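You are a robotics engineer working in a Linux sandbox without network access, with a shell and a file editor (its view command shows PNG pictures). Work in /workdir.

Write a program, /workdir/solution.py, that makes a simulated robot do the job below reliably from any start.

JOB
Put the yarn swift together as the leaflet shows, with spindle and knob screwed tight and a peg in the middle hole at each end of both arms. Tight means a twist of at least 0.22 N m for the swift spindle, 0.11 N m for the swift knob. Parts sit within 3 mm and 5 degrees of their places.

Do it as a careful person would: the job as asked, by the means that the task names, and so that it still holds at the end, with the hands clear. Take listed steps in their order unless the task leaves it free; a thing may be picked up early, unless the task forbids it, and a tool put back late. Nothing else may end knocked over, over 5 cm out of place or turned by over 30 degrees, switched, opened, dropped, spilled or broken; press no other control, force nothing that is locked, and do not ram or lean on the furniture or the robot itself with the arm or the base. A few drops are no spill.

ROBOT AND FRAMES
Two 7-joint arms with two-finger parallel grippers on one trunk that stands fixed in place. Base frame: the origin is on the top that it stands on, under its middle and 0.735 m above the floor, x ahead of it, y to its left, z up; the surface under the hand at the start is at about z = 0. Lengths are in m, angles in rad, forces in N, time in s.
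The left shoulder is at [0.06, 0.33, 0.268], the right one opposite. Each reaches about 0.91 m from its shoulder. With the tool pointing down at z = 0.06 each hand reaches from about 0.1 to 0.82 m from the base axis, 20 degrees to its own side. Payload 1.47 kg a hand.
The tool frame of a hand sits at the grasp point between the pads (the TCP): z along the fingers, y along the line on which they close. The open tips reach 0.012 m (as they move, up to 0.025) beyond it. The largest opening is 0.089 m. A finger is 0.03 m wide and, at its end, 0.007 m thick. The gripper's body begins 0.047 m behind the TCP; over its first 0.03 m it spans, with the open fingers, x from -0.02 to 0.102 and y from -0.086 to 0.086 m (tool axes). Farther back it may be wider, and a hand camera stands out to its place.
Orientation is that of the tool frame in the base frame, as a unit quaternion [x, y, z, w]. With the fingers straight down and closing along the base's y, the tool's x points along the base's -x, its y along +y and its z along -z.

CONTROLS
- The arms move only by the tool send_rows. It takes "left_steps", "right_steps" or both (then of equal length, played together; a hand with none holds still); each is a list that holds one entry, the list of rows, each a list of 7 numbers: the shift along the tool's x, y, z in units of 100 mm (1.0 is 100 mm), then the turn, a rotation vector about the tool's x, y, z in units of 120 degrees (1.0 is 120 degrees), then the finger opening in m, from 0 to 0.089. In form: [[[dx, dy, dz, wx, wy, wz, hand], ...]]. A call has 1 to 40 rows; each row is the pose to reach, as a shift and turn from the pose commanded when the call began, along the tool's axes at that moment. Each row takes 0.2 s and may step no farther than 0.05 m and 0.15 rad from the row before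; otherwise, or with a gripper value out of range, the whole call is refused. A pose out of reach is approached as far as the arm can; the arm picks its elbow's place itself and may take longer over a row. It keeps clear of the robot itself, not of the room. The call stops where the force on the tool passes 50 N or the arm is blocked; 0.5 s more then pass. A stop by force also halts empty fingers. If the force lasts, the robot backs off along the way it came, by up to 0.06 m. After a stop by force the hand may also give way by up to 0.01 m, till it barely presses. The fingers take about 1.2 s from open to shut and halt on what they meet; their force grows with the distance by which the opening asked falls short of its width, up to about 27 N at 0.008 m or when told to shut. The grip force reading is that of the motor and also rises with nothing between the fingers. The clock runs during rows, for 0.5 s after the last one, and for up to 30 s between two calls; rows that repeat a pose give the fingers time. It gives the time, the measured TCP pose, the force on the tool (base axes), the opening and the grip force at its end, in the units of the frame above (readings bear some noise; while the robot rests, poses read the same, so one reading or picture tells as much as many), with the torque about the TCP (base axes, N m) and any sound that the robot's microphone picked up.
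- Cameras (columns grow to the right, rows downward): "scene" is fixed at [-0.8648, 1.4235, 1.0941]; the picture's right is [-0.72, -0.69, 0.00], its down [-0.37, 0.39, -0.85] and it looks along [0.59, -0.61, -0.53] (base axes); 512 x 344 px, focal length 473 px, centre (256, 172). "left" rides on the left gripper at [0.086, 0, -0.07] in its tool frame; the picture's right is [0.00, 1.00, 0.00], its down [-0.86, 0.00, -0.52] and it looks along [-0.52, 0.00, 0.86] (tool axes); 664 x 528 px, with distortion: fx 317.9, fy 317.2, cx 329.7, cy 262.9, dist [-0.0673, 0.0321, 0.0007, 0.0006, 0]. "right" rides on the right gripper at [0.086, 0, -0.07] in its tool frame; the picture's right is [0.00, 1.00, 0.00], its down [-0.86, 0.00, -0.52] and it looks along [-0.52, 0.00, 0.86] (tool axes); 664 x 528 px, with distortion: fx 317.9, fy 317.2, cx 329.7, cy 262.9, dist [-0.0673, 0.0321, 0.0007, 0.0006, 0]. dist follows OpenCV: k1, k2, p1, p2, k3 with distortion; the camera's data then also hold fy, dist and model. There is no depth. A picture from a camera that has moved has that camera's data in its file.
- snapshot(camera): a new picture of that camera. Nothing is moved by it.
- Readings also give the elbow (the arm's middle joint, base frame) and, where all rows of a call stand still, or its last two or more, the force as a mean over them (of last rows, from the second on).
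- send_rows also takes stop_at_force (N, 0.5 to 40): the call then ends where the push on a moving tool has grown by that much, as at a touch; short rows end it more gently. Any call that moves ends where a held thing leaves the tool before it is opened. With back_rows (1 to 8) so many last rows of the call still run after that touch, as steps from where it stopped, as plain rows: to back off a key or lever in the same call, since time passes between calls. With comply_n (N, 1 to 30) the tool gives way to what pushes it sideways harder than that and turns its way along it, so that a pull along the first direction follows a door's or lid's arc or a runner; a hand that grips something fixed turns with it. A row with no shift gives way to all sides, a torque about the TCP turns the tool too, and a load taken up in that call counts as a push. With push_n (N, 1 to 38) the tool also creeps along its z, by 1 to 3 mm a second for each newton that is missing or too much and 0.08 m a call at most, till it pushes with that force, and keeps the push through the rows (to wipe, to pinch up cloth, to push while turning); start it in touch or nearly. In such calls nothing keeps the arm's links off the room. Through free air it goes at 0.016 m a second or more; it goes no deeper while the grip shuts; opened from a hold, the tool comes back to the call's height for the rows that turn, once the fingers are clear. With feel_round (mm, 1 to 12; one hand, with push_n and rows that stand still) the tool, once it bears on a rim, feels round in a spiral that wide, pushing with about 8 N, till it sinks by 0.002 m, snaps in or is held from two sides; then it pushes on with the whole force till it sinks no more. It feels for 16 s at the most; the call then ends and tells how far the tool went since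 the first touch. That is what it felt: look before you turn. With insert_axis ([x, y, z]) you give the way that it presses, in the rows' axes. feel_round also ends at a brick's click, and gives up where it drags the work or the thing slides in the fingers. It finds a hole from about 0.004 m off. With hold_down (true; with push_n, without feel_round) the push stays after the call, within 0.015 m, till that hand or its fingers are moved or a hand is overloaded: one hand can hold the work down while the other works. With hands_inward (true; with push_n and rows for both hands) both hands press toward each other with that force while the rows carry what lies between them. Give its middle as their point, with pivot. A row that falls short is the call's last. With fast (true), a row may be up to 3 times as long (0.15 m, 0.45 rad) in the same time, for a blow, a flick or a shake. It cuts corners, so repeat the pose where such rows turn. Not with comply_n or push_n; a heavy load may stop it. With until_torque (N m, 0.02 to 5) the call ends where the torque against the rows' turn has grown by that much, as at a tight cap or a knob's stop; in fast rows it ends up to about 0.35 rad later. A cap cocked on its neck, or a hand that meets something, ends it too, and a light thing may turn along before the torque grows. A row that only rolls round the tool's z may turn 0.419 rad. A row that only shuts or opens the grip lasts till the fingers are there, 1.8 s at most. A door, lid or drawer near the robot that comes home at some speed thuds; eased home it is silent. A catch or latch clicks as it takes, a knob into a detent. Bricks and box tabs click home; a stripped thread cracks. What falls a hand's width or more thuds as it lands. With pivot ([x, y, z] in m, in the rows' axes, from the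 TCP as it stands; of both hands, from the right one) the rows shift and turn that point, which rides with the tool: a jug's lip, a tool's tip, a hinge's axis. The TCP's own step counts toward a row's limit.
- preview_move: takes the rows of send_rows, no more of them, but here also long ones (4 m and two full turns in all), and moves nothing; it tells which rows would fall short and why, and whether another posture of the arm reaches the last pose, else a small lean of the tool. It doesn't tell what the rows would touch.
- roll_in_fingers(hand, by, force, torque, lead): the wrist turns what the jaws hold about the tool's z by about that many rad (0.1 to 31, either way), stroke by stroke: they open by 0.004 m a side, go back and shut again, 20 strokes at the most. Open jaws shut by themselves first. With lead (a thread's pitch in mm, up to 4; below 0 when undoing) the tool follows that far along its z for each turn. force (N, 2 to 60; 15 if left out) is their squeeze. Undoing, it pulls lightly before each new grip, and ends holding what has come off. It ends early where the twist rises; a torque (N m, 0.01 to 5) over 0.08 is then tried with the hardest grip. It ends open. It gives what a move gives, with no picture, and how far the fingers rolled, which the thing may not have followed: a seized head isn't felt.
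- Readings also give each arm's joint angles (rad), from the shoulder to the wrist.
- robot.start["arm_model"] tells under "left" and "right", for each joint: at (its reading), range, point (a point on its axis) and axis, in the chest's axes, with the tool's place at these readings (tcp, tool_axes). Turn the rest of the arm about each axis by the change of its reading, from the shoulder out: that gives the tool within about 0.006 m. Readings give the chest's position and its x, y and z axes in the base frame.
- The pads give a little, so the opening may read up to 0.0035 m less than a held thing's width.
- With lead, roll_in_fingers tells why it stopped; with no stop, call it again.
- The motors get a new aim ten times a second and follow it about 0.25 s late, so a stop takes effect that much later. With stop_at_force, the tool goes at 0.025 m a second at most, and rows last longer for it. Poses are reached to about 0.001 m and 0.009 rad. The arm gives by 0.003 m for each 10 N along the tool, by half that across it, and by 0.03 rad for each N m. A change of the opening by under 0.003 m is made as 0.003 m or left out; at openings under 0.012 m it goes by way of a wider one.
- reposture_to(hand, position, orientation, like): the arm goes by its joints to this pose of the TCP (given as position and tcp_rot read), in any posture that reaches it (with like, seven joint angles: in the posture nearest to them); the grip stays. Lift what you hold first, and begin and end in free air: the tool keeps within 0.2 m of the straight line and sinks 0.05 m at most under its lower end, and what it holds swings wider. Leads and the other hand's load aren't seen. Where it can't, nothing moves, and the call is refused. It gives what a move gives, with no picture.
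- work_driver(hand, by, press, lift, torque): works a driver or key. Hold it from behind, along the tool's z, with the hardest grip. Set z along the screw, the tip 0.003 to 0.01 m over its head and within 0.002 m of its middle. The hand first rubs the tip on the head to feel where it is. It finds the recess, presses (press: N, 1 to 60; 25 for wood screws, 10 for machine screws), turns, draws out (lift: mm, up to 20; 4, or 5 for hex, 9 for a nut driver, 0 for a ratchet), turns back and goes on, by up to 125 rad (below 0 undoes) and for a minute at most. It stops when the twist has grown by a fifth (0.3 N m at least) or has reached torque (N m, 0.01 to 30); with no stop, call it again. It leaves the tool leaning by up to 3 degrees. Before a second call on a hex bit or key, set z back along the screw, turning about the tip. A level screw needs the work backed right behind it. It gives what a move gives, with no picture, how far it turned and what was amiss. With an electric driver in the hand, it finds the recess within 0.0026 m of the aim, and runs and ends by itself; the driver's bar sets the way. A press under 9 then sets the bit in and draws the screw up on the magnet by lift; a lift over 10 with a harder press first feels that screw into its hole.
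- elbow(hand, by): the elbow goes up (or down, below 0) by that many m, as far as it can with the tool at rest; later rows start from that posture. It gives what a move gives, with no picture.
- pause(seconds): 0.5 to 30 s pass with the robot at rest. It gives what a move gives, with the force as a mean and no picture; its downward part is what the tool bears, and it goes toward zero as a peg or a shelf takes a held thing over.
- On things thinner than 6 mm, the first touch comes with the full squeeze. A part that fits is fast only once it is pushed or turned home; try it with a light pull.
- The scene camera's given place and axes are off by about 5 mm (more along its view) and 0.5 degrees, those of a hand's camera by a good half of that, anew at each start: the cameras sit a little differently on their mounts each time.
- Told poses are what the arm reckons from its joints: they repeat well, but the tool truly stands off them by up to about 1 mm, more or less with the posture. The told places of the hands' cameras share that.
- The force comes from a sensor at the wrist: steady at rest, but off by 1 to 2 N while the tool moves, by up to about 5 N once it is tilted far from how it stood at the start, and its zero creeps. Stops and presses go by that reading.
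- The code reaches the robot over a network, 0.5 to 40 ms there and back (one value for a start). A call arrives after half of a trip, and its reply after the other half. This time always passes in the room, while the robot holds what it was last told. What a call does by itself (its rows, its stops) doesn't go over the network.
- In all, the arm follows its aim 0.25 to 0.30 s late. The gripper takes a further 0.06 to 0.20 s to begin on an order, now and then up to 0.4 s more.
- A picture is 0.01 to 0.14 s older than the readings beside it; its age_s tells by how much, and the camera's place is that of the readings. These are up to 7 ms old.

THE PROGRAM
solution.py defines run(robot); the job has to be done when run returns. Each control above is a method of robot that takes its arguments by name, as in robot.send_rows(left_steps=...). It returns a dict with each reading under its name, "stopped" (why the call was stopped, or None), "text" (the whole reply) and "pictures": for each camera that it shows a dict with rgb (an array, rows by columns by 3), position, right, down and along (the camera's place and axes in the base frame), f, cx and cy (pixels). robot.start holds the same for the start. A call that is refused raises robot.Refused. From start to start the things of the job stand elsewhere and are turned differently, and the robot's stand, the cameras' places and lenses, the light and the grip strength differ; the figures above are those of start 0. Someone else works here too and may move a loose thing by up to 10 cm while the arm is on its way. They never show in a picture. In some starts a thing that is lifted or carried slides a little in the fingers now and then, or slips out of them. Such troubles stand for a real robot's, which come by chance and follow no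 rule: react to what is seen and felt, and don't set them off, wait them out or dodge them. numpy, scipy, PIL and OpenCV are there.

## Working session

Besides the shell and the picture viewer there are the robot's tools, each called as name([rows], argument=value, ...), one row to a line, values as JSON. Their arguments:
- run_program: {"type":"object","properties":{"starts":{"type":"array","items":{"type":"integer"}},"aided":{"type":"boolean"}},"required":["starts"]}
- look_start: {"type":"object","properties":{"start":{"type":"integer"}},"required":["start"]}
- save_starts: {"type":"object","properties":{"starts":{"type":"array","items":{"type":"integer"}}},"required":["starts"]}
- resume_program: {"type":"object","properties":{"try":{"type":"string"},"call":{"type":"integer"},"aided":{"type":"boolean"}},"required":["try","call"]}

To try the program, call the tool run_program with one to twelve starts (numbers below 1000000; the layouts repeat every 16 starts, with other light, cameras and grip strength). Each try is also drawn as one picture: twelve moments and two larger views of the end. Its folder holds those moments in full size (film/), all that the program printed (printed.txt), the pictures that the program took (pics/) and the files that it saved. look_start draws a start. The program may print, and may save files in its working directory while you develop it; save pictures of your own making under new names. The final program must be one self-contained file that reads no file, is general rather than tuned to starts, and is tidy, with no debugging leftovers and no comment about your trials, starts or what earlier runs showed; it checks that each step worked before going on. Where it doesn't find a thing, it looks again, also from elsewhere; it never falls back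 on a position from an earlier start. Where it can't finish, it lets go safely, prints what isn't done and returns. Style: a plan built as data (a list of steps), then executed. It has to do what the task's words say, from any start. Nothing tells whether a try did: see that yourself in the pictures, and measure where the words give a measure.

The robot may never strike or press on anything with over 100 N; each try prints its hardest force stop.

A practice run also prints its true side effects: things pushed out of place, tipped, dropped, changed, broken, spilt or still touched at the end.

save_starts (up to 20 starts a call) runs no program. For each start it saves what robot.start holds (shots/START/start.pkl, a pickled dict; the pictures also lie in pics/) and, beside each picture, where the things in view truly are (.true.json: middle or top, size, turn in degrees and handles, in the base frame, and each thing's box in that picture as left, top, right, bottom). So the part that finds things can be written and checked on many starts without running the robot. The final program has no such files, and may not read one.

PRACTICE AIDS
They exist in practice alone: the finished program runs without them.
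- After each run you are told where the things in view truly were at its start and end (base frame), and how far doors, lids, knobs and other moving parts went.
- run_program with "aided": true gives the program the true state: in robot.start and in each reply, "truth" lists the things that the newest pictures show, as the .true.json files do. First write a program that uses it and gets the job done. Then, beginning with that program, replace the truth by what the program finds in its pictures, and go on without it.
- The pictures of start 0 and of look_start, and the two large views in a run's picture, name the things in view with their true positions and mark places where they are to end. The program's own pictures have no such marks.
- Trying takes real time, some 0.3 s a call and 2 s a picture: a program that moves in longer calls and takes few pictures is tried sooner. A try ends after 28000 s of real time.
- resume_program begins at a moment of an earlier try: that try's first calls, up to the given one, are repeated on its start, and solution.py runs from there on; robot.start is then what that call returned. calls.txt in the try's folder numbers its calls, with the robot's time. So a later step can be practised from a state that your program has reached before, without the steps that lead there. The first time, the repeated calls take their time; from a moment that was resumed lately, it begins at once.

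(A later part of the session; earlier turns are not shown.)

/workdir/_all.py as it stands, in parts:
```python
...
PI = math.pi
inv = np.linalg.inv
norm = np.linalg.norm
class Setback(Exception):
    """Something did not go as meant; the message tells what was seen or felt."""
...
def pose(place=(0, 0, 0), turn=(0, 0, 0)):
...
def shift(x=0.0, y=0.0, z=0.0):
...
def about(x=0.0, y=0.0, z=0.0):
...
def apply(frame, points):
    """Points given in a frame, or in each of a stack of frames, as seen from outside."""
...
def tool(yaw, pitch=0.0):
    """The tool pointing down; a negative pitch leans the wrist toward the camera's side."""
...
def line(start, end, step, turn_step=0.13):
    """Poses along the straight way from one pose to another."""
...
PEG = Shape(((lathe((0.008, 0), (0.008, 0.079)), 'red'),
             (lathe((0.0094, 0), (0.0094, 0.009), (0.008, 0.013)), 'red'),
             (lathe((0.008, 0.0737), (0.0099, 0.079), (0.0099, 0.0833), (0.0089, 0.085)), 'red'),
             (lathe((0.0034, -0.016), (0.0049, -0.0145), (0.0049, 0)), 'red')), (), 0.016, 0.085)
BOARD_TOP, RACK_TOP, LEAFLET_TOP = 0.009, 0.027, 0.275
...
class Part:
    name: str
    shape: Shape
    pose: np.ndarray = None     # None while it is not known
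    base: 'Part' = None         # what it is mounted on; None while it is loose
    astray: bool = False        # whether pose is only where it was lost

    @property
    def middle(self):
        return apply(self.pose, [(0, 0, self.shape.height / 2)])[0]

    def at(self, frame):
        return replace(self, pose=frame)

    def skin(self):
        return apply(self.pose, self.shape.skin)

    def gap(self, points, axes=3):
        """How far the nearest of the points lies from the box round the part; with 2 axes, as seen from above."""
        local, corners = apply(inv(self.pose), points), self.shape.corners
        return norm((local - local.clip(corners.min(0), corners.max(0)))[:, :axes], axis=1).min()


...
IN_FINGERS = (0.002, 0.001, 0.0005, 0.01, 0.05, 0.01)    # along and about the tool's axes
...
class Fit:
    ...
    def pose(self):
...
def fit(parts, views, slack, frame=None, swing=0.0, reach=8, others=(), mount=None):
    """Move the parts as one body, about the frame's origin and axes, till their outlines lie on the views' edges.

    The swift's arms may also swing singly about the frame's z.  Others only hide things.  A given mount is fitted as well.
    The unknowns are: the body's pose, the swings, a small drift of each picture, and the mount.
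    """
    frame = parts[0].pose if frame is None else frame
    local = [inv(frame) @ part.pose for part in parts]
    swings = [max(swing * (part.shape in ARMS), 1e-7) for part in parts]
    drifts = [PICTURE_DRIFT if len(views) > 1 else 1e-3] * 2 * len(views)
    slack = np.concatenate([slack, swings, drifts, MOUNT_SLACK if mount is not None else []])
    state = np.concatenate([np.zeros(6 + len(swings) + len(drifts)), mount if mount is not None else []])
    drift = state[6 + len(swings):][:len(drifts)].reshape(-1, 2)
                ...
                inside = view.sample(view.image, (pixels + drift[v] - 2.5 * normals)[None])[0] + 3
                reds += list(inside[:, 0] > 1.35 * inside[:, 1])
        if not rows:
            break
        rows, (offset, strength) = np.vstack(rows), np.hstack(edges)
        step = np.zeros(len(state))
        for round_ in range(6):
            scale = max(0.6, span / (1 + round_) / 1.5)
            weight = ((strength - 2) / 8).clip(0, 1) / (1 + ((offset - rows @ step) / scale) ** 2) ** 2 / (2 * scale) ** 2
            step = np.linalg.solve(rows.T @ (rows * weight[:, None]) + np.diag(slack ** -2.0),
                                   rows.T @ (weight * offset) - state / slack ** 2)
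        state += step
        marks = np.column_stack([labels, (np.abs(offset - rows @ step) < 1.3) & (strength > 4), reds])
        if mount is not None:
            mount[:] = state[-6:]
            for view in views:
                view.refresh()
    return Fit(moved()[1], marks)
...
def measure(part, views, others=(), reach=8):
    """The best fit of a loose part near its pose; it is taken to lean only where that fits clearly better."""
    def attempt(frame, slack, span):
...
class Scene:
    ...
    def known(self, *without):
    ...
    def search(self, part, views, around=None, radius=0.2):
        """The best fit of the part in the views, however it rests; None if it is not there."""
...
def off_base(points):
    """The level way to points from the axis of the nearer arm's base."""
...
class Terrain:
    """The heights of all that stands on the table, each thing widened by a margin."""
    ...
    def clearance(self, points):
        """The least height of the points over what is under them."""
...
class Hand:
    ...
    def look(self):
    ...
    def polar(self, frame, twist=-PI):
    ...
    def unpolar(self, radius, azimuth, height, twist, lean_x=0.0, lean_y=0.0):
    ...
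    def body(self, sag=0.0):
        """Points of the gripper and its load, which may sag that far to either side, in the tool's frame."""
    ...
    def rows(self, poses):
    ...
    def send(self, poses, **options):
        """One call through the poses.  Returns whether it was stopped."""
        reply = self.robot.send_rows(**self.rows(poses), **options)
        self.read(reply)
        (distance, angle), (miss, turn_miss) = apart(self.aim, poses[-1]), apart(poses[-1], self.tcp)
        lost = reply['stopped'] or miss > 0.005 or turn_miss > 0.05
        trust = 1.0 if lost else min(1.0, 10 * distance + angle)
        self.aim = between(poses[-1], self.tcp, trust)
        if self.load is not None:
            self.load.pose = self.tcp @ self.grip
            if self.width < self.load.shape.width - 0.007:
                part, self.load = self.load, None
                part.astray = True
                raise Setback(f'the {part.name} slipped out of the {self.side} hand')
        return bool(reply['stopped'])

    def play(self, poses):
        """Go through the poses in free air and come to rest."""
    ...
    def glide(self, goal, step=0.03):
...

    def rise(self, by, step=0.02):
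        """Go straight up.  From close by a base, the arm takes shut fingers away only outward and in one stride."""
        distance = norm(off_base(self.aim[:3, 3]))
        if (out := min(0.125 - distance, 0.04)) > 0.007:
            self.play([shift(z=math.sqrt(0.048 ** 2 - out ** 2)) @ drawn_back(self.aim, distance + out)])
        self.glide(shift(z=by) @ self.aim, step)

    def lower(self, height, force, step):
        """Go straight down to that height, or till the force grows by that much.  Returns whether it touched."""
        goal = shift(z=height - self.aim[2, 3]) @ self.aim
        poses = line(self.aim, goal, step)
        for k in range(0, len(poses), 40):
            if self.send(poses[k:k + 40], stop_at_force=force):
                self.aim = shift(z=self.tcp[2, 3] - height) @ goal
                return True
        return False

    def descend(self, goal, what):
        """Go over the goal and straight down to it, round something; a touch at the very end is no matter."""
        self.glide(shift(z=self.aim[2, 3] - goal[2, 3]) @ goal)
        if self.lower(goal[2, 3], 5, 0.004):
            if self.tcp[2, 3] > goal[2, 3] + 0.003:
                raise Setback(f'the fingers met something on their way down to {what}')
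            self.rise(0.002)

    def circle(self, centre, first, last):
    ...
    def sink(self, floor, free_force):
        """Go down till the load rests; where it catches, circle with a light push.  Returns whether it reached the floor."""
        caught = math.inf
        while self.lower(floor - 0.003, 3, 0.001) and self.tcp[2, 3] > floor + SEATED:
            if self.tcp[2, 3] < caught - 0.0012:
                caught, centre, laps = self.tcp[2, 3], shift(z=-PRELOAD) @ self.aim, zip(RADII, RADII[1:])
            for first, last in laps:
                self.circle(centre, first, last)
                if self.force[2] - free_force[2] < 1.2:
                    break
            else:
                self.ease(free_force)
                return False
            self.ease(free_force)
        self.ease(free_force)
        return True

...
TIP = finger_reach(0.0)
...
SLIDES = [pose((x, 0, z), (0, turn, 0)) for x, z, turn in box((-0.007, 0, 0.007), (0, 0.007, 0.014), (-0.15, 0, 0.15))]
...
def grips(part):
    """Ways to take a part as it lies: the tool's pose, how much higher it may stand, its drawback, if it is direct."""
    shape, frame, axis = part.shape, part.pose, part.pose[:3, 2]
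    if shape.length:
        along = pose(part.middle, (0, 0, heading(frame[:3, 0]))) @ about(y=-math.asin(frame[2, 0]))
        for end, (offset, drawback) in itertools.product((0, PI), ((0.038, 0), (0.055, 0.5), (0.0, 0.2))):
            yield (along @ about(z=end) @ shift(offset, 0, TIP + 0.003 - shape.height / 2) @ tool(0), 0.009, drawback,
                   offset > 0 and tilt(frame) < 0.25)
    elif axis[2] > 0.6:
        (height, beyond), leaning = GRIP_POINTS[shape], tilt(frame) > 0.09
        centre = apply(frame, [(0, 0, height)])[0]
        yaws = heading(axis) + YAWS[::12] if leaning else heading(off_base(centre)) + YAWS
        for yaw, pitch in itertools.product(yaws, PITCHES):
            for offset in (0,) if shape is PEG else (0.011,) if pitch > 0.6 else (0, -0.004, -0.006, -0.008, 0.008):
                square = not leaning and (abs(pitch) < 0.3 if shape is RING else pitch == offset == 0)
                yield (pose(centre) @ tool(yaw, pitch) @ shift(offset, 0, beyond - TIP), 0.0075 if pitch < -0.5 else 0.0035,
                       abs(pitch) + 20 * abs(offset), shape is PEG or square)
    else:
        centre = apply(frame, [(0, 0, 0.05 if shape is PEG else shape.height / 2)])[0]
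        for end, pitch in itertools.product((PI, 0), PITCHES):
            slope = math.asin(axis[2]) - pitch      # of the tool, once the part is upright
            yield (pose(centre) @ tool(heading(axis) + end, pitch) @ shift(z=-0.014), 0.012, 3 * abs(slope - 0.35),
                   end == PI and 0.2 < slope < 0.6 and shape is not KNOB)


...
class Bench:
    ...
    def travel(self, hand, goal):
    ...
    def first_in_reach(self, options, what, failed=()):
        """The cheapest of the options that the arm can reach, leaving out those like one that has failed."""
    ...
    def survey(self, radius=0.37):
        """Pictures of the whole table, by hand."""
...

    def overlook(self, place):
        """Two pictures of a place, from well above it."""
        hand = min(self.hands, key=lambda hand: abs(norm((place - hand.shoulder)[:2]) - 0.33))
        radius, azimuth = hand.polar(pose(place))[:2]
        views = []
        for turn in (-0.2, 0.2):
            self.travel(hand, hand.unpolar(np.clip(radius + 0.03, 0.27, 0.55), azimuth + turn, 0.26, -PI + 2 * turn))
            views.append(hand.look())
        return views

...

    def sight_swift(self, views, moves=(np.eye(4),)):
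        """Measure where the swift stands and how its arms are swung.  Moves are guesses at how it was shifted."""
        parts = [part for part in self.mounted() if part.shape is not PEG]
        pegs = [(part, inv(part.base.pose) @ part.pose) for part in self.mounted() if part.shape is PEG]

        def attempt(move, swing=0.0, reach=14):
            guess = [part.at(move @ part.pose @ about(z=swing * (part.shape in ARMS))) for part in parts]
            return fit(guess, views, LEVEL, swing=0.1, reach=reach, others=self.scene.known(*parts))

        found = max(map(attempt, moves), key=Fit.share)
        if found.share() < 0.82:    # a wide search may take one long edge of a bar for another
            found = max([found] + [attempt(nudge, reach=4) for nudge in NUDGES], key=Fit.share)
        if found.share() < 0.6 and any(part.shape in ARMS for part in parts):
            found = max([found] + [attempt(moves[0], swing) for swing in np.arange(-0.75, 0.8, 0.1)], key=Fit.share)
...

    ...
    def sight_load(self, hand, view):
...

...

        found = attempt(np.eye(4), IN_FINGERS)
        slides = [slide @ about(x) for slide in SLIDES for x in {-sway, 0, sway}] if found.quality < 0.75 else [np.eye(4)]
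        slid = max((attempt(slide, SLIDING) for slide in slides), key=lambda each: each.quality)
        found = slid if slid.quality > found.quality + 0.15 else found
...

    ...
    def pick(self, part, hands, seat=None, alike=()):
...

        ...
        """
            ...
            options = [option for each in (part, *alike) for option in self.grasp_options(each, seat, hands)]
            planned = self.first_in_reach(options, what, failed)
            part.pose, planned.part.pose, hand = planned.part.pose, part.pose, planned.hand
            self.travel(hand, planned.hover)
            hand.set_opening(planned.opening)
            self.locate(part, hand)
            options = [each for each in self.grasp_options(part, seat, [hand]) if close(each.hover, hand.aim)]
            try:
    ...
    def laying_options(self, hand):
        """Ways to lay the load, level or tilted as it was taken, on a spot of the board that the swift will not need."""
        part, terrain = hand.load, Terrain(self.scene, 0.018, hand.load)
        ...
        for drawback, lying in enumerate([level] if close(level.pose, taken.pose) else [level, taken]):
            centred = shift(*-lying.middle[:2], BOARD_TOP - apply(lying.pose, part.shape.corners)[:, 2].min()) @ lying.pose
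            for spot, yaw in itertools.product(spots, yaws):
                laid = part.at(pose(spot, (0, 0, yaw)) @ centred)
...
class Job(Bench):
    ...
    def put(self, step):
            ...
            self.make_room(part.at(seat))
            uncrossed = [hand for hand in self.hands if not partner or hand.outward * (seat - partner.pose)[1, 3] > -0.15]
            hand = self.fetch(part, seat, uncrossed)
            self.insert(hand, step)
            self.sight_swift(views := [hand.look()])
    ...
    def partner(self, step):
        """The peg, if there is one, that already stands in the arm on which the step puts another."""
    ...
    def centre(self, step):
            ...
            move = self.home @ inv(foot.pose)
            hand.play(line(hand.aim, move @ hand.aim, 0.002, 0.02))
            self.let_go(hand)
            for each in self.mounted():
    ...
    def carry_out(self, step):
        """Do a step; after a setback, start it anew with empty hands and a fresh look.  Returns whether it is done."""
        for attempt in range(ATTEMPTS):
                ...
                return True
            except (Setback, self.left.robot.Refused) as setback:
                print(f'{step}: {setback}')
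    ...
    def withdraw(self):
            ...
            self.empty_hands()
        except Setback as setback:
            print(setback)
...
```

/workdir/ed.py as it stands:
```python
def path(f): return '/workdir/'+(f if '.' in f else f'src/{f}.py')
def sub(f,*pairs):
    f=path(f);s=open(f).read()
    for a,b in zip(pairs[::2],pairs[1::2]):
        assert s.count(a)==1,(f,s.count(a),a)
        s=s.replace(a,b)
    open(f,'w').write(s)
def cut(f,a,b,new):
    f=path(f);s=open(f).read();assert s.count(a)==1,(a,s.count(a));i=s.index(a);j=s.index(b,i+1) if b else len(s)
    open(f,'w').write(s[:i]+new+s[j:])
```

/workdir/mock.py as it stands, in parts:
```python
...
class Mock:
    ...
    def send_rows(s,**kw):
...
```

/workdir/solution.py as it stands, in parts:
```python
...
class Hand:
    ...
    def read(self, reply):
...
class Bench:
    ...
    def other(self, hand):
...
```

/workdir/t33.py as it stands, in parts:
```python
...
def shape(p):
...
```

```bash
cd /workdir && for s in 48 51 36; do echo "--- $s"; awk '/^=== centre/{p=1} /^=== tighten/{p=0} p' runs/037_start$s/log.txt | cut -c1-190 | grep -v "      M " | head -40; done
```

```text
--- 48
=== centre spindle
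      #155 342s send l n5  [290.3 198.5 114.1] w48.4 F [0.6 0.6 0.2] T [-0.1   0.07 -0.02] J[0.3, -0.6, 0.2, 2.9, 0.2, 0.8, 0.2] 
      #156 342s send l n1  [290.3 198.6 114.1] w48.4 F [0.6 0.7 0.2] T [-0.1   0.08 -0.02] J[0.3, -0.6, 0.2, 2.9, 0.2, 0.8, 0.2] 
      #157 shot 31 left
    sight_swift ('sh1.00', [('lower foot', '1.00', '(290.1 198.2 9.0 y-88.2 t0.0)')], 'err [0.1 0.2 0. ] true [0.29, 0.198, 0.02] y-88 t0') 0.3s
      #158 344s send l n3  [290.3 198.6 114.1] w48.4 F [0.6 0.5 0.2] T [-0.09  0.07 -0.02] J[0.3, -0.6, 0.2, 2.9, 0.2, 0.8, 0.2] 
      #159 347s send l n13 {'stop_at_force': 5} [290.6 198.5  63.5] w48.4 F [0.3 0.8 0.1] T [-0.14  0.03 -0.02] J[0.3, -0.4, 0.2, 3.0, 0.2, 0.6, 0.2] 
      #160 348s send l n1  [290.5 198.5  63.9] w33.6 F [0.5 0.7 1. ] T [-0.06  0.13  0.04] J[0.3, -0.4, 0.2, 3.0, 0.2, 0.6, 0.2] 
      #161 350s send l n4  [289.9 199.6  64.1] w33.6 F [1.1 1.8 0.1] T [-0.11  0.1  -0.03] J[0.3, -0.4, 0.2, 3.0, 0.2, 0.6, 0.2] 
      #162 351s send l n1  [290.  199.5  64.1] w48.4 F [0.6 0.6 0. ] T [-0.11  0.08 -0.02] J[0.3, -0.4, 0.2, 3.0, 0.2, 0.6, 0.2] 
      #163 352s send l n5  [290.1 199.6 114.1] w48.4 F [0.8 0.  0.1] T [ 0.    0.11 -0.03] J[0.3, -0.6, 0.2, 2.9, 0.2, 0.8, 0.2] 
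      #164 shot 32 left
    sight_swift ('sh0.99', [('lower foot', '1.00', '(289.5 199.9 9.0 y-89.1 t0.0)')], 'err [-0.5 -0.1  0. ] true [0.29, 0.2, 0.02] y-89 t0') 0.3s
=== STEP 5 call 164
=== centre knob
      #375 814s send r n5  [293.4 198.3 172.3] w46.4 F [-0.3 -0.3  0.2] T [ 0.03 -0.04  0.01] J[0.8, 0.4, 0.5, 1.7, -0.2, 1.1, -0.1] 
      #376 815s send r n1  [293.4 198.3 172.4] w46.4 F [-0.3 -0.3  0.3] T [ 0.03 -0.04  0.01] J[0.8, 0.4, 0.5, 1.7, -0.2, 1.1, -0.1] 
      #377 shot 57 right
    sight_swift ('sh0.79', [('lower foot', '0.98', '(293.2 198.0 9.0 y-89.4 t0.0)'), ('lower arm', '1.00', '(293.2 198.0 63.4 y-89.3 t0.0)'), ('upper arm', '0.75', '(293.2 198.0 63.4 y1.0 t0
      #378 817s send r n3  [293.4 198.3 172.4] w46.4 F [-0.2 -0.3  0.2] T [ 0.03 -0.03  0.01] J[0.8, 0.4, 0.5, 1.7, -0.2, 1.1, -0.1] 
      #379 820s send r n13 {'stop_at_force': 5} [293.3 197.7 122.6] w46.4 F [-0.4 -0.1  0.2] T [ 0.   -0.07  0.  ] J[0.8, 0.5, 0.5, 1.7, -0.3, 1.0, -0.1] 
      #380 821s send r n1  [292.6 197.9 122.6] w31.6 F [-2.1 -0.3  0.6] T [0.05 0.   0.02] J[0.8, 0.5, 0.5, 1.7, -0.3, 1.0, -0.1] 
      #381 822s send r n4  [292.5 198.  122.6] w31.6 F [ 2.4 -2.   0.4] T [0.05 0.03 0.17] J[0.8, 0.5, 0.4, 1.7, -0.3, 1.0, -0.1] 
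      #382 824s send r n1  [289.9 199.3 122.4] w45.6 F [-0.2 -0.3  0.2] T [ 0.03 -0.04  0.01] J[0.8, 0.5, 0.4, 1.7, -0.3, 1.0, -0.1] 
      #383 825s send r n5  [289.8 199.4 172.8] w45.6 F [ 0.1  0.  -0.3] T [0. 0. 0.] J[0.8, 0.4, 0.5, 1.7, -0.2, 1.1, -0.1] 
      #384 shot 58 right
    sight_swift ('sh0.80', [('lower foot', '0.93', '(293.1 198.1 9.0 y-89.6 t0.0)'), ('lower arm', '1.00', '(293.1 198.1 63.4 y-89.4 t0.0)'), ('upper arm', '0.76', '(293.1 198.1 63.4 y0.9 t0
=== STEP 13 call 384
--- 51
=== centre spindle
=== STEP 5 call 203
=== centre knob
      #424 958s send r n22  [ 205.1 -722.6  315.4] w45.9 F [-0.2  1.1  0.3] T [-0.17 -0.04  0.  ] J[-0.5, -0.3, -0.7, 2.0, -0.2, 1.4, 0.1] 
      #425 960s send r n5  [ 130.6 -744.1  329.8] w45.9 F [0.  1.3 0. ] T [-0.2  -0.01  0.  ] J[-0.6, -0.3, -0.7, 2.0, -0.2, 1.4, 0.2] 
      #426 965s send l n22  [478.4 138.3 206.2] w43.9 F [ 0.1 -0.8  0.3] T [0.11 0.   0.01] J[-0.3, -0.0, 0.7, 2.1, 0.0, 1.0, -0.0] 
      #427 967s send l n9  [343.  -47.4 174.2] w43.9 F [ 0.  -0.4  0.2] T [ 0.05 -0.02  0.01] J[-0.0, 0.1, 1.0, 2.1, -0.1, 1.0, 0.1] 
      #428 969s send l n1  [343.  -47.4 174.1] w47.9 F [ 0.  -0.4  0.2] T [ 0.05 -0.02  0.01] J[-0.0, 0.1, 1.0, 2.1, -0.1, 1.0, 0.1] 
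      #429 shot 67 left
    sight_swift ('sh0.63', [('lower foot', '0.07', '(343.0 -48.0 9.0 y-91.4 t0.0)'), ('lower arm', '1.00', '(343.0 -48.0 63.4 y-89.1 t0.0)'), ('upper arm', '0.58', '(343.0 -48.0 63.4 y1.0 t0
      #430 970s send l n3  [342.4 -48.1 174. ] w47.9 F [ 0.1 -0.4  0.1] T [ 0.06 -0.02  0.01] J[-0.0, 0.1, 1.0, 2.1, -0.1, 1.0, 0.1] 
      #431 974s send l n13 {'stop_at_force': 5} [343.4 -48.4 122.1] w47.9 F [ 0.  -0.4  0.2] T [ 0.04 -0.02  0.02] J[0.1, 0.2, 0.9, 2.2, -0.3, 0.8, 0.2] 
      #432 975s send l n1  [342.6 -48.9 122.2] w31.7 F [-1.8 -1.6  0.6] T [0.01 0.03 0.  ] J[0.0, 0.2, 0.9, 2.2, -0.3, 0.8, 0.2] 
      #433 976s send l n4  [342.5 -49.  122.2] w31.7 F [2.4 0.5 0.3] T [ 0.07 -0.04 -0.13] J[0.1, 0.2, 0.9, 2.2, -0.3, 0.8, 0.2] 
      #434 978s send l n1  [340.7 -50.2 122.2] w45.5 F [ 0.  -0.4  0.2] T [ 0.05 -0.03  0.01] J[0.1, 0.2, 0.9, 2.2, -0.3, 0.8, 0.2] 
      #435 979s send l n5  [340.8 -50.5 172. ] w45.5 F [ 0.1 -0.4  0.2] T [ 0.04 -0.02  0.01] J[0.0, 0.1, 0.9, 2.1, -0.1, 0.9, 0.1] 
      #436 shot 68 left
    sight_swift ('sh0.55', [('lower foot', '0.00', '(343.1 -53.6 9.0 y-88.2 t0.0)'), ('lower arm', '0.89', '(343.1 -53.6 63.4 y-89.1 t0.0)'), ('upper arm', '0.43', '(343.1 -53.6 63.4 y1.1 t0
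      #437 996s send l n22  [331.  667.4 293.3] w45.5 F [-0.2  0.  -0.5] T [-0.02 -0.05  0.01] J[-0.9, -0.2, 0.0, 2.0, 0.0, 1.3, 0.0] 
      #438 999s send l n9  [131.1 744.3 331.7] w45.5 F [ 0.  -0.4  0.1] T [ 0.05 -0.03  0.01] J[-1.2, -0.2, -0.2, 2.0, -0.0, 1.4, 0.0] 
=== STEP 13 call 438
--- 36
=== centre spindle
=== STEP 5 call 158
=== centre knob
=== STEP 13 call 354
```

```bash
cd /workdir && grep -n "upper ring" runs/037_start53/log.txt | cut -c1-220 | head; grep -n "upper ring" runs/037_start47/log.txt | cut -c1-220 | head -12; cat t36.py
```

```text
64:    search ('upper ring', ('q0.72', '(187.7 296.5 3.5 y1.8 t30.6)', 'err [-1.3  5.9 -5.1] true [0.187, 0.291, 0.012] y-20 t37')) 2.2s
416:=== put upper ring
417:  ! first_in_reach no hand has a free way to the upper ring
418:  !! no hand has a free way to the upper ring
425:=== put upper ring
426:  ! first_in_reach no hand has a free way to the upper ring
427:  !! no hand has a free way to the upper ring
434:=== put upper ring
435:  ! first_in_reach no hand has a free way to the upper ring
436:  !! no hand has a free way to the upper ring
64:    search ('upper ring', ('q0.96', '(60.5 249.6 -0.0 y-2.0 t0.0)', 'err [-179.5 -116.4   -9. ] true [0.24, 0.366, 0.013] y83 t0')) 0.4s
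396:=== put upper ring
402:    first_in_reach to the upper ring: R [0.57, 1.56, 0.03, -2.87, 0.26, -0.91] c7.41 0.089 INDIRECT 0.1s
407:    locate ('upper ring', 'q1.00', '(59.2 249.0 0.0 y-0.8 t0.0)', 'err [-0.8  0.   0. ] true [0.06, 0.249, 0.004] y169 t0') 0.1s
408:    first_in_reach to the upper ring: R [0.57, 1.57, 0.03, -2.89, 0.24, -0.92] c6.94 0.089 INDIRECT 0.0s
413:    close_on ('upper ring', 'sh1.00', '(58.7 249.1 0.0 y-0.8 t0.0)', 'err [-1.3  0.1  0. ] true [0.06, 0.249, 0.004] y169 t0', 'grip', '(-15.4 -0.0 26.1 y99.5 t125.7)') 0.0s
480:  ! first_in_reach no hand has a free way to set the upper ring down
481:  ! set_down no hand has a free way to set the upper ring down
546:  ! first_in_reach no hand has a free way to set the upper ring down
547:  ! set_down no hand has a free way to set the upper ring down
612:  ! first_in_reach no hand has a free way to set the upper ring down
613:  ! set_down no hand has a free way to set the upper ring down
import sys,re,glob,pickle,numpy as np
for d in sorted(glob.glob(f'runs/{sys.argv[1]}_*')):
    S=pickle.load(open(d+'/shots.pkl','rb'));steps={int(c):k for k,c in re.findall(r'=== STEP (\w+) call (\d+)',open(d+'/log.txt').read())}
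    out=[];ref=None;b0=None;last=None;bl=None
    for s in S:
        T={x['name']:x for x in s['truth'] or []};k=[v for c,v in steps.items() if c<s['call']][-1]
        f=T.get('lower swift foot') or (T.get('upper swift foot') if int(k.split('r')[0])>1 else None);b=T.get('green work board')
        if b: b0=b0 or b;bl=b
        if f:
            ref=ref or f;e=tuple(int(round(1000*(f['centre'][i]-ref['centre'][i]))) for i in (0,1))
            if e!=last: out.append('%s:%d,%d'%(k,*e));last=e
    st=pickle.load(open(d+'/state_1.pkl','rb'))
    o={x.split(':')[0]:x for x in out}
    print(d[-2:],'home err',((st['home'][:2,3]-ref['centre'][:2])*1000).round(1),' '.join(o.values()),'| board',np.round(1000*(np.array(bl['centre'])-b0['centre']))[:2])
```

```bash
cd /workdir && cat > e40.py <<'EOF'
from ed import *
cut('d_hand','    def rise(self, by, step=0.02):','    def lower(self, height',
'''    def drag(self, goal):
        """Slide something over the table.  The arm then lags behind its aim, so that is put farther and farther."""
        for _ in range(3):
            self.play(line(self.aim, goal @ inv(self.tcp) @ self.aim, 0.002, 0.02))

    def rise(self, by, step=0.02):
        """Go straight up.  From close by a base, the arm only backs out along the fingers, and in long strides."""
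        if norm(off_base(self.aim[:3, 3])) < 0.14:
            self.glide(self.aim @ shift(z=-0.095), 0.05)
        else:
            self.glide(shift(z=by) @ self.aim, step)

''')
sub('d_hand','            self.rise(0.002)\n','            self.glide(shift(z=0.002) @ self.aim)\n')
sub('f_job','            hand.play(line(hand.aim, move @ hand.aim, 0.002, 0.02))\n','            hand.drag(move @ hand.tcp)\n')
cut('e_work','    def overlook(self, place):','    def sight_swift(',
'''    def overlook(self, place, height=0.26):
        """Two pictures of a place, from that height or as much higher as the hand needs."""
        hand = min(self.hands, key=lambda hand: abs(norm((place - hand.shoulder)[:2]) - 0.33))
        radius, azimuth = hand.polar(pose(place))[:2]
        terrain, views = Terrain(self.scene, 0.014), []
        for turn in (-0.2, 0.2):
            tcp = hand.unpolar(np.clip(radius + 0.03, 0.27, 0.55), azimuth + turn, height, -PI + 2 * turn)
            self.travel(hand, shift(z=max(0.03 - terrain.clearance(apply(tcp, hand.body())), 0)) @ tcp)
            views.append(hand.look())
        return views

    def seek(self, part):
        """Find a missing part, first from above its last place and then all over the table, and measure it closely."""
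        found, part.astray = None, False
        if part.pose is not None:
            last, part.pose = part.middle, None
            found = self.scene.search(part, self.overlook(last), around=last)
        for radius in (0.3, 0.45):
            found = found or self.scene.search(part, sum(self.survey(radius).values(), []))
        if found is None:
            raise Setback(f'the {part.name} is nowhere to be seen')
        part.pose = found.pose
        closer = measure(part, self.overlook(part.middle, 0.1), self.scene.known(part), reach=14)
        if closer.quality > found.quality - 0.1:
            part.pose = closer.pose

''')
sub('e_work','''            planned = self.first_in_reach(options, what, failed)
''','''            try:
                planned = self.first_in_reach(options, what, failed)
            except Setback:
                part.astray = True
                raise
''')
sub('a_geom','# whether pose is only where it was lost','# whether pose is in doubt')
EOF
python e40.py && python mk.py from=037_start53:9 stop=10
```

```text
resume 037_start53 call 297 step 9
```

resume_program(try="037_start53", call=297, aided=true)

```text
start 53: the program ran to its end; ended at 780 s after 55 calls; force stops 0; side effects: none; picture: runs/039_start53/film.png
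truly, at the start (base frame, m): upper swift foot middle [0.355, 0.25, 0.02], turned -90.0 degrees; swift arm middle [0.426, 0.245, 0.018], turned -85.0 degrees; swift arm middle [0.455, -0.295, 0.018], turned -90.0 degrees; swift peg middle [0.34, -0.31, 0.062], turned -90.0 degrees; swift peg middle [0.34, -0.358, 0.062], turned -90.0 degrees; swift peg middle [0.34, -0.406, 0.062], turned -90.0 degrees; swift peg middle [0.34, -0.454, 0.062], turned -90.0 degrees; swift knob middle [0.245, -0.35, 0.021], turned -90.0 degrees; lower swift foot middle [0.34, -0.05, 0.02], turned -90.0 degrees; green work board middle [0.34, -0.05, 0.014], turned -90.0 degrees; yarn swift leaflet middle [0.608, -0.044, 0.133], turned -90.0 degrees
truly, at the end (base frame, m): upper swift foot middle [0.339, -0.049, 0.02], turned 2.0 degrees; bearing ring middle [0.339, -0.049, 0.085], turned 38.0 degrees; swift arm middle [0.34, -0.049, 0.072], turned -89.0 degrees; swift arm middle [0.339, -0.049, 0.072], turned -179.0 degrees; swift peg middle [0.34, -0.31, 0.062], turned -90.0 degrees; swift peg middle [0.34, -0.358, 0.062], turned -90.0 degrees; swift peg middle [0.34, -0.406, 0.062], turned -90.0 degrees; swift peg middle [0.34, -0.454, 0.062], turned -90.0 degrees; swift spindle middle [0.339, -0.049, 0.057], turned 128.0 degrees; swift knob middle [0.245, -0.35, 0.021], turned -90.0 degrees
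put upper ring: no hand has a free way to the upper ring
The swift is put together.
calls 352 shots 13 sim 780 cpu 8
```

```bash
cd /workdir && grep -v "^      #\|      M " runs/039_start53/log.txt | cut -c1-230; python mk.py from=037_start47:9 stop=10
```

```text
=== STEP 9 call 297
=== put upper ring
  ! first_in_reach no hand has a free way to the upper ring
  !! no hand has a free way to the upper ring
    sight_swift ('sh0.97', [('lower foot', '0.99', '(339.9 -48.7 9.0 y-88.7 t0.0)'), ('lower arm', '0.99', '(339.9 -48.7 63.4 y-88.7 t0.0)'), ('upper arm', '0.97', '(339.9 -48.7 63.4 y1.4 t0.0)')], 'err [ 0.9  0.3 -0. ] true [0.33
=== STEP 9r1 call 301
=== put upper ring
    search ('upper ring', ('q1.00', '(187.8 292.6 7.2 y1.5 t32.9)', 'err [-0.3  1.7 -0.5] true [0.186, 0.291, 0.011] y-18 t34')) 0.3s
    first_in_reach to the upper ring: L [0.14, -0.27, 0.03, -6.02, -0.2, 0.72] c5.67 0.048 INDIRECT 0.0s
    locate ('upper ring', 'q1.00', '(188.4 291.3 8.6 y0.4 t33.7)', 'err [0.1 0.4 0.9] true [0.186, 0.291, 0.011] y-18 t34') 0.1s
    first_in_reach to the upper ring: L [0.14, -0.28, 0.04, -6.01, -0.2, 0.72] c5.19 0.048 INDIRECT 0.0s
    close_on ('upper ring', 'sh0.95', '(188.2 291.6 8.6 y0.3 t33.7)', 'err [-0.  -0.4  0.9] true [0.186, 0.292, 0.011] y-18 t33', 'grip', '(-15.7 -0.0 22.8 y176.9 t103.2)') 0.1s
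    first_in_reach to set the upper ring down: L [0.29, -0.19, 0.04, -5.32, -0.62, 0.43] c2.58   0.6s
    locate ('upper ring', 'q1.00', '(343.9 273.5 9.0 y45.3 t0.0)', 'err [-0.1  0.5  0. ] true [0.344, 0.273, 0.013] y30 t0') 0.1s
    set_down  0.8s
    first_in_reach to the upper ring: L [0.29, -0.2, 0.04, -3.14, 0.0, 0.0] c0.50 0.048  0.0s
    locate ('upper ring', 'q0.99', '(344.0 273.4 9.1 y41.3 t0.0)', 'err [0.  0.4 0.1] true [0.344, 0.273, 0.013] y30 t0') 0.1s
    first_in_reach to the upper ring: L [0.29, -0.2, 0.04, -3.14, 0.0, 0.0] c0.00 0.048  0.0s
    close_on ('upper ring', 'sh0.98', '(344.2 273.3 9.4 y41.2 t0.1)', 'err [ 0.2 -0.7  0.4] true [0.344, 0.274, 0.013] y30 t0', 'grip', '(0.3 0.0 25.3 y-52.7 t179.8)') 0.1s
    first_in_reach to the place of the upper ring: L [0.47, -0.93, 0.11, -2.32, -0.0, 0.0] c0.02   0.0s
    sight_load ('sh0.89 q0.81', 'grip', '(0.2 -0.4 25.3 y-52.7 t179.6)', 'err [0.5 0.7 0.5] true [0.339, -0.049, 0.134] y38 t0') 0.1s
    sight_swift ('sh0.95', [('lower foot', '0.74', '(340.0 -48.3 9.0 y-89.0 t0.0)'), ('lower arm', '1.00', '(340.0 -48.3 63.4 y-88.6 t0.0)'), ('upper arm', '0.98', '(340.0 -48.3 63.4 y1.3 t0.0)')], 'err [ 1.   0.7 -0. ] true [0.33
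    feel_in (True, 'over floor -0.2', 'free', array([ 0.7,  0.1, -0.1])) 0.0s
    sight_swift ('sh0.94', [('lower foot', '0.72', '(340.0 -48.5 9.0 y-89.1 t0.0)'), ('lower arm', '1.00', '(340.0 -48.5 63.4 y-88.6 t0.0)'), ('upper arm', '0.98', '(340.0 -48.5 63.4 y1.3 t0.0)')], 'err [ 1.   0.5 -0. ] true [0.33
    in_place ('upper ring', True, 'sh0.95', 'd0.4', '(339.7 -48.8 81.4 y-88.9 t0.8)', 'err [0.7 0.2 0.4] true [0.339, -0.049, 0.085] y38 t0') 0.0s
=== STEP 10 call 352
resume 037_start47 call 278 step 9
```

resume_program(try="037_start47", call=278, aided=true)

```text
start 47: the program ran to its end; ended at 690 s after 46 calls; force stops 0; side effects: none; picture: runs/040_start47/film.png
truly, at the start (base frame, m): upper swift foot middle [0.354, 0.211, 0.02], turned -73.0 degrees; bearing ring middle [0.24, 0.366, 0.013], turned 83.0 degrees; swift arm middle [0.455, 0.195, 0.018], turned -90.0 degrees; swift arm middle [0.455, -0.295, 0.018], turned -90.0 degrees; swift peg middle [0.34, -0.31, 0.062], turned -90.0 degrees; swift peg middle [0.34, -0.358, 0.062], turned -90.0 degrees; swift peg middle [0.34, -0.406, 0.062], turned -90.0 degrees; swift peg middle [0.34, -0.454, 0.062], turned -90.0 degrees; swift spindle middle [0.233, -0.01, 0.026], turned 3.0 degrees; swift knob middle [0.298, -0.361, 0.021], turned 79.0 degrees; yarn swift leaflet middle [0.608, -0.074, 0.133], turned -90.0 degrees; lower swift foot middle [0.34, -0.05, 0.02], turned -90.0 degrees; green work board middle [0.34, -0.05, 0.014], turned -90.0 degrees
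truly, at the end (base frame, m): upper swift foot middle [0.342, -0.048, 0.02], turned -180.0 degrees; bearing ring middle [0.342, -0.048, 0.085], turned 174.0 degrees; swift arm middle [0.342, -0.048, 0.072], turned -90.0 degrees; swift arm middle [0.342, -0.048, 0.072], turned -180.0 degrees; swift peg middle [0.34, -0.31, 0.062], turned -90.0 degrees; swift peg middle [0.34, -0.358, 0.062], turned -90.0 degrees; swift peg middle [0.34, -0.406, 0.062], turned -90.0 degrees; swift peg middle [0.34, -0.454, 0.062], turned -90.0 degrees; swift spindle middle [0.342, -0.048, 0.057], turned 135.0 degrees; swift knob middle [0.298, -0.361, 0.021], turned 79.0 degrees
The swift is put together.
calls 324 shots 7 sim 690 cpu 7
```

```bash
cd /workdir && python mk.py final && (python -m pyflakes solution.py 2>&1 | head); awk 'length>120{print FILENAME": "FNR": "length}' src/*.py; python - <<'EOF'
import re,ast
s=open('/workdir/solution.py').read()
t=ast.parse(s)
names=set()
for n in ast.walk(t):
    if isinstance(n,(ast.FunctionDef,ast.ClassDef)): names.add(n.name)
for n in t.body:
    if isinstance(n,ast.Assign):
        for x in ast.walk(n.targets[0]):
            if isinstance(x,ast.Name): names.add(x.id)
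for n in sorted(names):
    if len(re.findall(r'\b'+n+r'\b',s))<2: print('unused',n)
EOF
cat mock.py | head -60
```

```text
python3.13: No module named pyflakes
src/b_see.py: 211: 123
src/b_see.py: 258: 122
src/d_hand.py: 234: 125
src/e_work.py: 49: 124
src/e_work.py: 230: 122
src/e_work.py: 319: 121
src/e_work.py: 328: 123
src/f_job.py: 47: 122
src/f_job.py: 254: 121
unused __str__
"""kinematic dry run of the plan on the 16 layouts, without pictures"""
from dev import *
import _all,json,traceback
V=int(__import__('os').environ.get('V',0))
def layout(s):
    T={}
    for cam in ['scene','left','right']:
        for x in json.load(open(f'shots/{s}/pics/000_{cam}.true.json'))['things']: T[(x['name'],tuple(x['centre']))]=x
    t=list(T.values());g=lambda k:[x for x in t if k in x['name']]
    bx,by,_=g('board')[0]['centre'];P={'board':pose((bx,by,0),(0,0,-PI/2)),'lower foot':pose((bx,by,.009),(0,0,-PI/2)),'block':pose((bx-.09,by+.25,.009)),'rack':pose((bx,by-.332,.009),(0,0,PI/2))}
    def at(x,h,tl=0):
        return pose(x['centre'],(0,-np.radians(x['tilt']) if tl else 0,0))@about(z=np.radians(x['yaw']))@shift(z=-h/2)
    for k in range(4): P[f'peg {k+1}']=pose((bx,by-.26-.048*k,.027))
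    for x in g('swift arm'): P['upper arm' if x['tilt']>90 else 'lower arm']=at(x,.018)
    P['upper foot']=at(g('upper swift')[0],.022) if g('upper swift') else pose((bx-.06,by+.42,.009),(0,0,1.3))
    P['knob']=at(g('knob')[0],.024,1) if g('knob') else pose((bx-.095,by-.3,.009))
    r=[at(x,.008,1) for x in g('ring')]+[pose((bx-.12,by+.33,.009)),pose((bx-.1,by+.4,.009))]
    P['lower ring'],P['upper ring']=r[:2]
    x=g('spindle')[0] if g('spindle') else dict(centre=[bx-.08,by+.12,.026],yaw=0)
    P['spindle']=pose(x['centre'],(0,0,np.radians(x['yaw']+90+(0 if s%2 else 180))))@about(y=PI/2)@shift(z=-.026) if 0 else pose(x['centre'],(0,0,np.radians(x['yaw'])))@about(y=PI/2)@shift(z=-.026)
    return P
class Mock:
    class Refused(Exception): pass
    def __init__(s,k):
        s.start=pickle.load(open(f'shots/{k}/start.pkl','rb'));s.start['left_joint angles'][2]=s.start['right_joint angles'][2]=0;s.r=dict(s.start);s.t=0;s.n=0;s.strokes=0;s.job=None;s.target=None
    def preview_move(s,**kw): return {'text':'every row is in reach'}
    def send_rows(s,**kw):
        side='left' if 'left_steps' in kw else 'right';rows=np.array(kw[side+'_steps'][0]);h=getattr(s.job,side);assert 1<=len(rows)<=40
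        last=np.zeros(7);tw=h.twist;stopped=None
        if kw.get('until_torque',0)>0.2: stopped='torque'
        elif kw.get('push_n')==7:
            s.strokes+=1
            if s.strokes%7==0: stopped='torque'
        if kw.get('stop_at_force')==2: stopped='force'
        for r in rows:
            d,a=apart(pose(last[:3]*.1,last[3:6]*2*PI/3),pose(r[:3]*.1,r[3:6]*2*PI/3));pure=norm((r-last)[:5])<1e-6
            assert d<=.05 and a<=(.419 if pure else .15),('row too long',d,a);last=r
            T=h.aim@pose(r[:3]*.1,r[3:6]*2*PI/3);tw=h.polar(T,tw)[3];assert -2*PI+.1<tw<-.1 or s.n<6,('twist',tw)
        s.t+=len(rows)*.2+.5;s.n+=1
        s.r[side+'_position']=T[:3,3];s.r[side+'_tcp_rot']=Rotation.from_matrix(T[:3,:3]).as_quat();j=list(s.r[side+'_joint angles']);j[6]=(tw+PI)*h.outward;s.r[side+'_joint angles']=j
        w=rows[-1,6]
        if w==0:
            if h.opening==0 and h.width<0.036 and h.width>0.01 and getattr(h,'shut',0): w=h.width
            else:
                tip=apply(T,[(0,0,.02)])[0];w=min(s.job.scene.known(),key=lambda p:np.abs(apply(inv(p.pose),[tip])[0]-apply(inv(p.pose),[tip])[0].clip(p.shape.corners.min(0),p.shape.corners.max(0))).sum()+(p.shape is RACK)).shape.width
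            h.shut=1
        else: h.shut=0
        s.r[side+'_width']=w;s.r['stopped']=stopped;return dict(s.r)
class FF(Fit):
    quality=1.0
    def share(s,*a,**k): return 1.0
Fit.share=FF.share
_all.fit=lambda parts,*a,**k:FF(parts,None)
_all.measure=lambda part,*a,**k:FF([part.at(part.pose)],None)
Hand.look=lambda s:None
def feel(s,hand,step,*a):
    floor=(hand.tcp-hand.load.pose+s.seat(step))[2,3]+step.rest
    hand.glide(shift(z=floor-hand.aim[2,3])@hand.aim)
    o=s.other(hand)
    if o.opening==0:
```

```bash
cd /workdir && cat > e41.py <<'EOF'
from ed import *
sub('b_see','''    The swift's arms may also swing singly about the frame's z.  Others only hide things.  A given mount is fitted as well.
''','''    The swift's arms may also swing singly about the frame's z.  Others only hide things.  A given mount is fitted too.
''',
'''            weight = ((strength - 2) / 8).clip(0, 1) / (1 + ((offset - rows @ step) / scale) ** 2) ** 2 / (2 * scale) ** 2
''','''            miss = (offset - rows @ step) / scale
            weight = ((strength - 2) / 8).clip(0, 1) / (1 + miss ** 2) ** 2 / (2 * scale) ** 2
''')
sub('d_hand','''"""Go down till the load rests; where it catches, circle with a light push.  Returns whether it reached the floor."""''',
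'''"""Go down till the load rests, circling where it catches.  Returns whether it reached the floor."""''',
'''        reply = self.robot.send_rows(**self.rows(poses), **options)
''','''        try:
            reply = self.robot.send_rows(**self.rows(poses), **options)
        except self.robot.Refused as refusal:
            raise Setback(f'a move of the {self.side} hand was refused: {refusal}') from None
''')
sub('e_work','''                yield (pose(centre) @ tool(yaw, pitch) @ shift(offset, 0, beyond - TIP), 0.0075 if pitch < -0.5 else 0.0035,
                       abs(pitch) + 20 * abs(offset), shape is PEG or square)
''','''                yield (pose(centre) @ tool(yaw, pitch) @ shift(offset, 0, beyond - TIP),
                       0.0075 if pitch < -0.5 else 0.0035, abs(pitch) + 20 * abs(offset), shape is PEG or square)
''',
'''        found = attempt(np.eye(4), IN_FINGERS)
        slides = [slide @ about(x) for slide in SLIDES for x in {-sway, 0, sway}] if found.quality < 0.75 else [np.eye(4)]
''','''        found, slides = attempt(np.eye(4), IN_FINGERS), [np.eye(4)]
        if found.quality < 0.75:
            slides = [slide @ about(x) for slide in SLIDES for x in {-sway, 0, sway}]
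''',
'''"""Ways to lay the load, level or tilted as it was taken, on a spot of the board that the swift will not need."""''',
'''"""Ways to lay the load, level or tilted as it was taken, on a spot of the board that the swift leaves free."""''',
'''            centred = shift(*-lying.middle[:2], BOARD_TOP - apply(lying.pose, part.shape.corners)[:, 2].min()) @ lying.pose
''','''            lowest = apply(lying.pose, part.shape.corners)[:, 2].min()
            centred = shift(*-lying.middle[:2], BOARD_TOP - lowest) @ lying.pose
''')
sub('f_job','''            uncrossed = [hand for hand in self.hands if not partner or hand.outward * (seat - partner.pose)[1, 3] > -0.15]
''','''            uncrossed = [hand for hand in self.hands
                         if not partner or hand.outward * (seat - partner.pose)[1, 3] > -0.15]
''',
'''            except (Setback, self.left.robot.Refused) as setback:''','''            except Setback as setback:''',
'''"""Do a step; after a setback, start it anew with empty hands and a fresh look.  Returns whether it is done."""''',
'''"""Do a step; after a setback, start anew with empty hands and a fresh look.  Returns whether it is done."""''')
EOF
python e41.py; awk 'length>120{print FILENAME": "FNR": "length": "$0}' src/*.py; python mk.py final; (time python mock.py 0 1 2 3 4 5 6 7) 2>&1 | tail -14 | cut -c1-200
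```

```text
src/f_job.py: 255: 121:         for hand, twist in itertools.product([self.other(holder)] if holder else self.hands, np.arange(-4.9, -0.7, 0.3)):
The swift is put together.
3 ufoot:L spindle:L/0.4 lring:L/0.3 larm:L uarm:R uring:L*/0.7 uring:L knob:R peg 1:R peg 2:R [L gap 113] peg 3:R peg 4:R [L gap 145] | 299 calls 704s cpu 16
The swift is put together.
4 ufoot:L spindle:L/0.4 lring:L/0.3(3s) larm:L uarm:R uring:L/0.3 knob:L peg 1:L peg 2:R [L gap 134] peg 3:R peg 4:R [L gap 134] | 287 calls 687s cpu 16
The swift is put together.
5 ufoot:L spindle:L/0.4 lring:L(3s) larm:L uarm:R uring:L/0.3 knob:R peg 1:R peg 2:R [L gap 113] peg 3:R peg 4:R [L gap 145] | 286 calls 671s cpu 16
The swift is put together.
6 ufoot:L spindle:L/0.4 lring:L(3s) larm:L uarm:R uring:L/0.3 knob:R peg 1:L peg 2:R [L gap 134] peg 3:R peg 4:R [L gap 134] | 292 calls 701s cpu 17
The swift is put together.
7 ufoot:L spindle:L/0.4 lring:L/0.3(3s) larm:L uarm:L uring:L/0.3 knob:L*/0.2 knob:L peg 1:L peg 2:R [L gap 120] peg 3:R peg 4:R [L gap 105] | 298 calls 720s cpu 19

real	2m14.315s
user	2m12.956s
sys	0m1.416s
```

```bash
cd /workdir && python - <<'EOF'
from ed import *
sub('f_job','''        for hand, twist in itertools.product([self.other(holder)] if holder else self.hands, np.arange(-4.9, -0.7, 0.3)):
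''','''        free = [hand for hand in self.hands if hand is not holder]
        for hand, twist in itertools.product(free, np.arange(-4.9, -0.7, 0.3)):
''')
EOF
python mk.py final; cp -r src src_041; cp solution.py final_041.py
```

```text
(no output)
```

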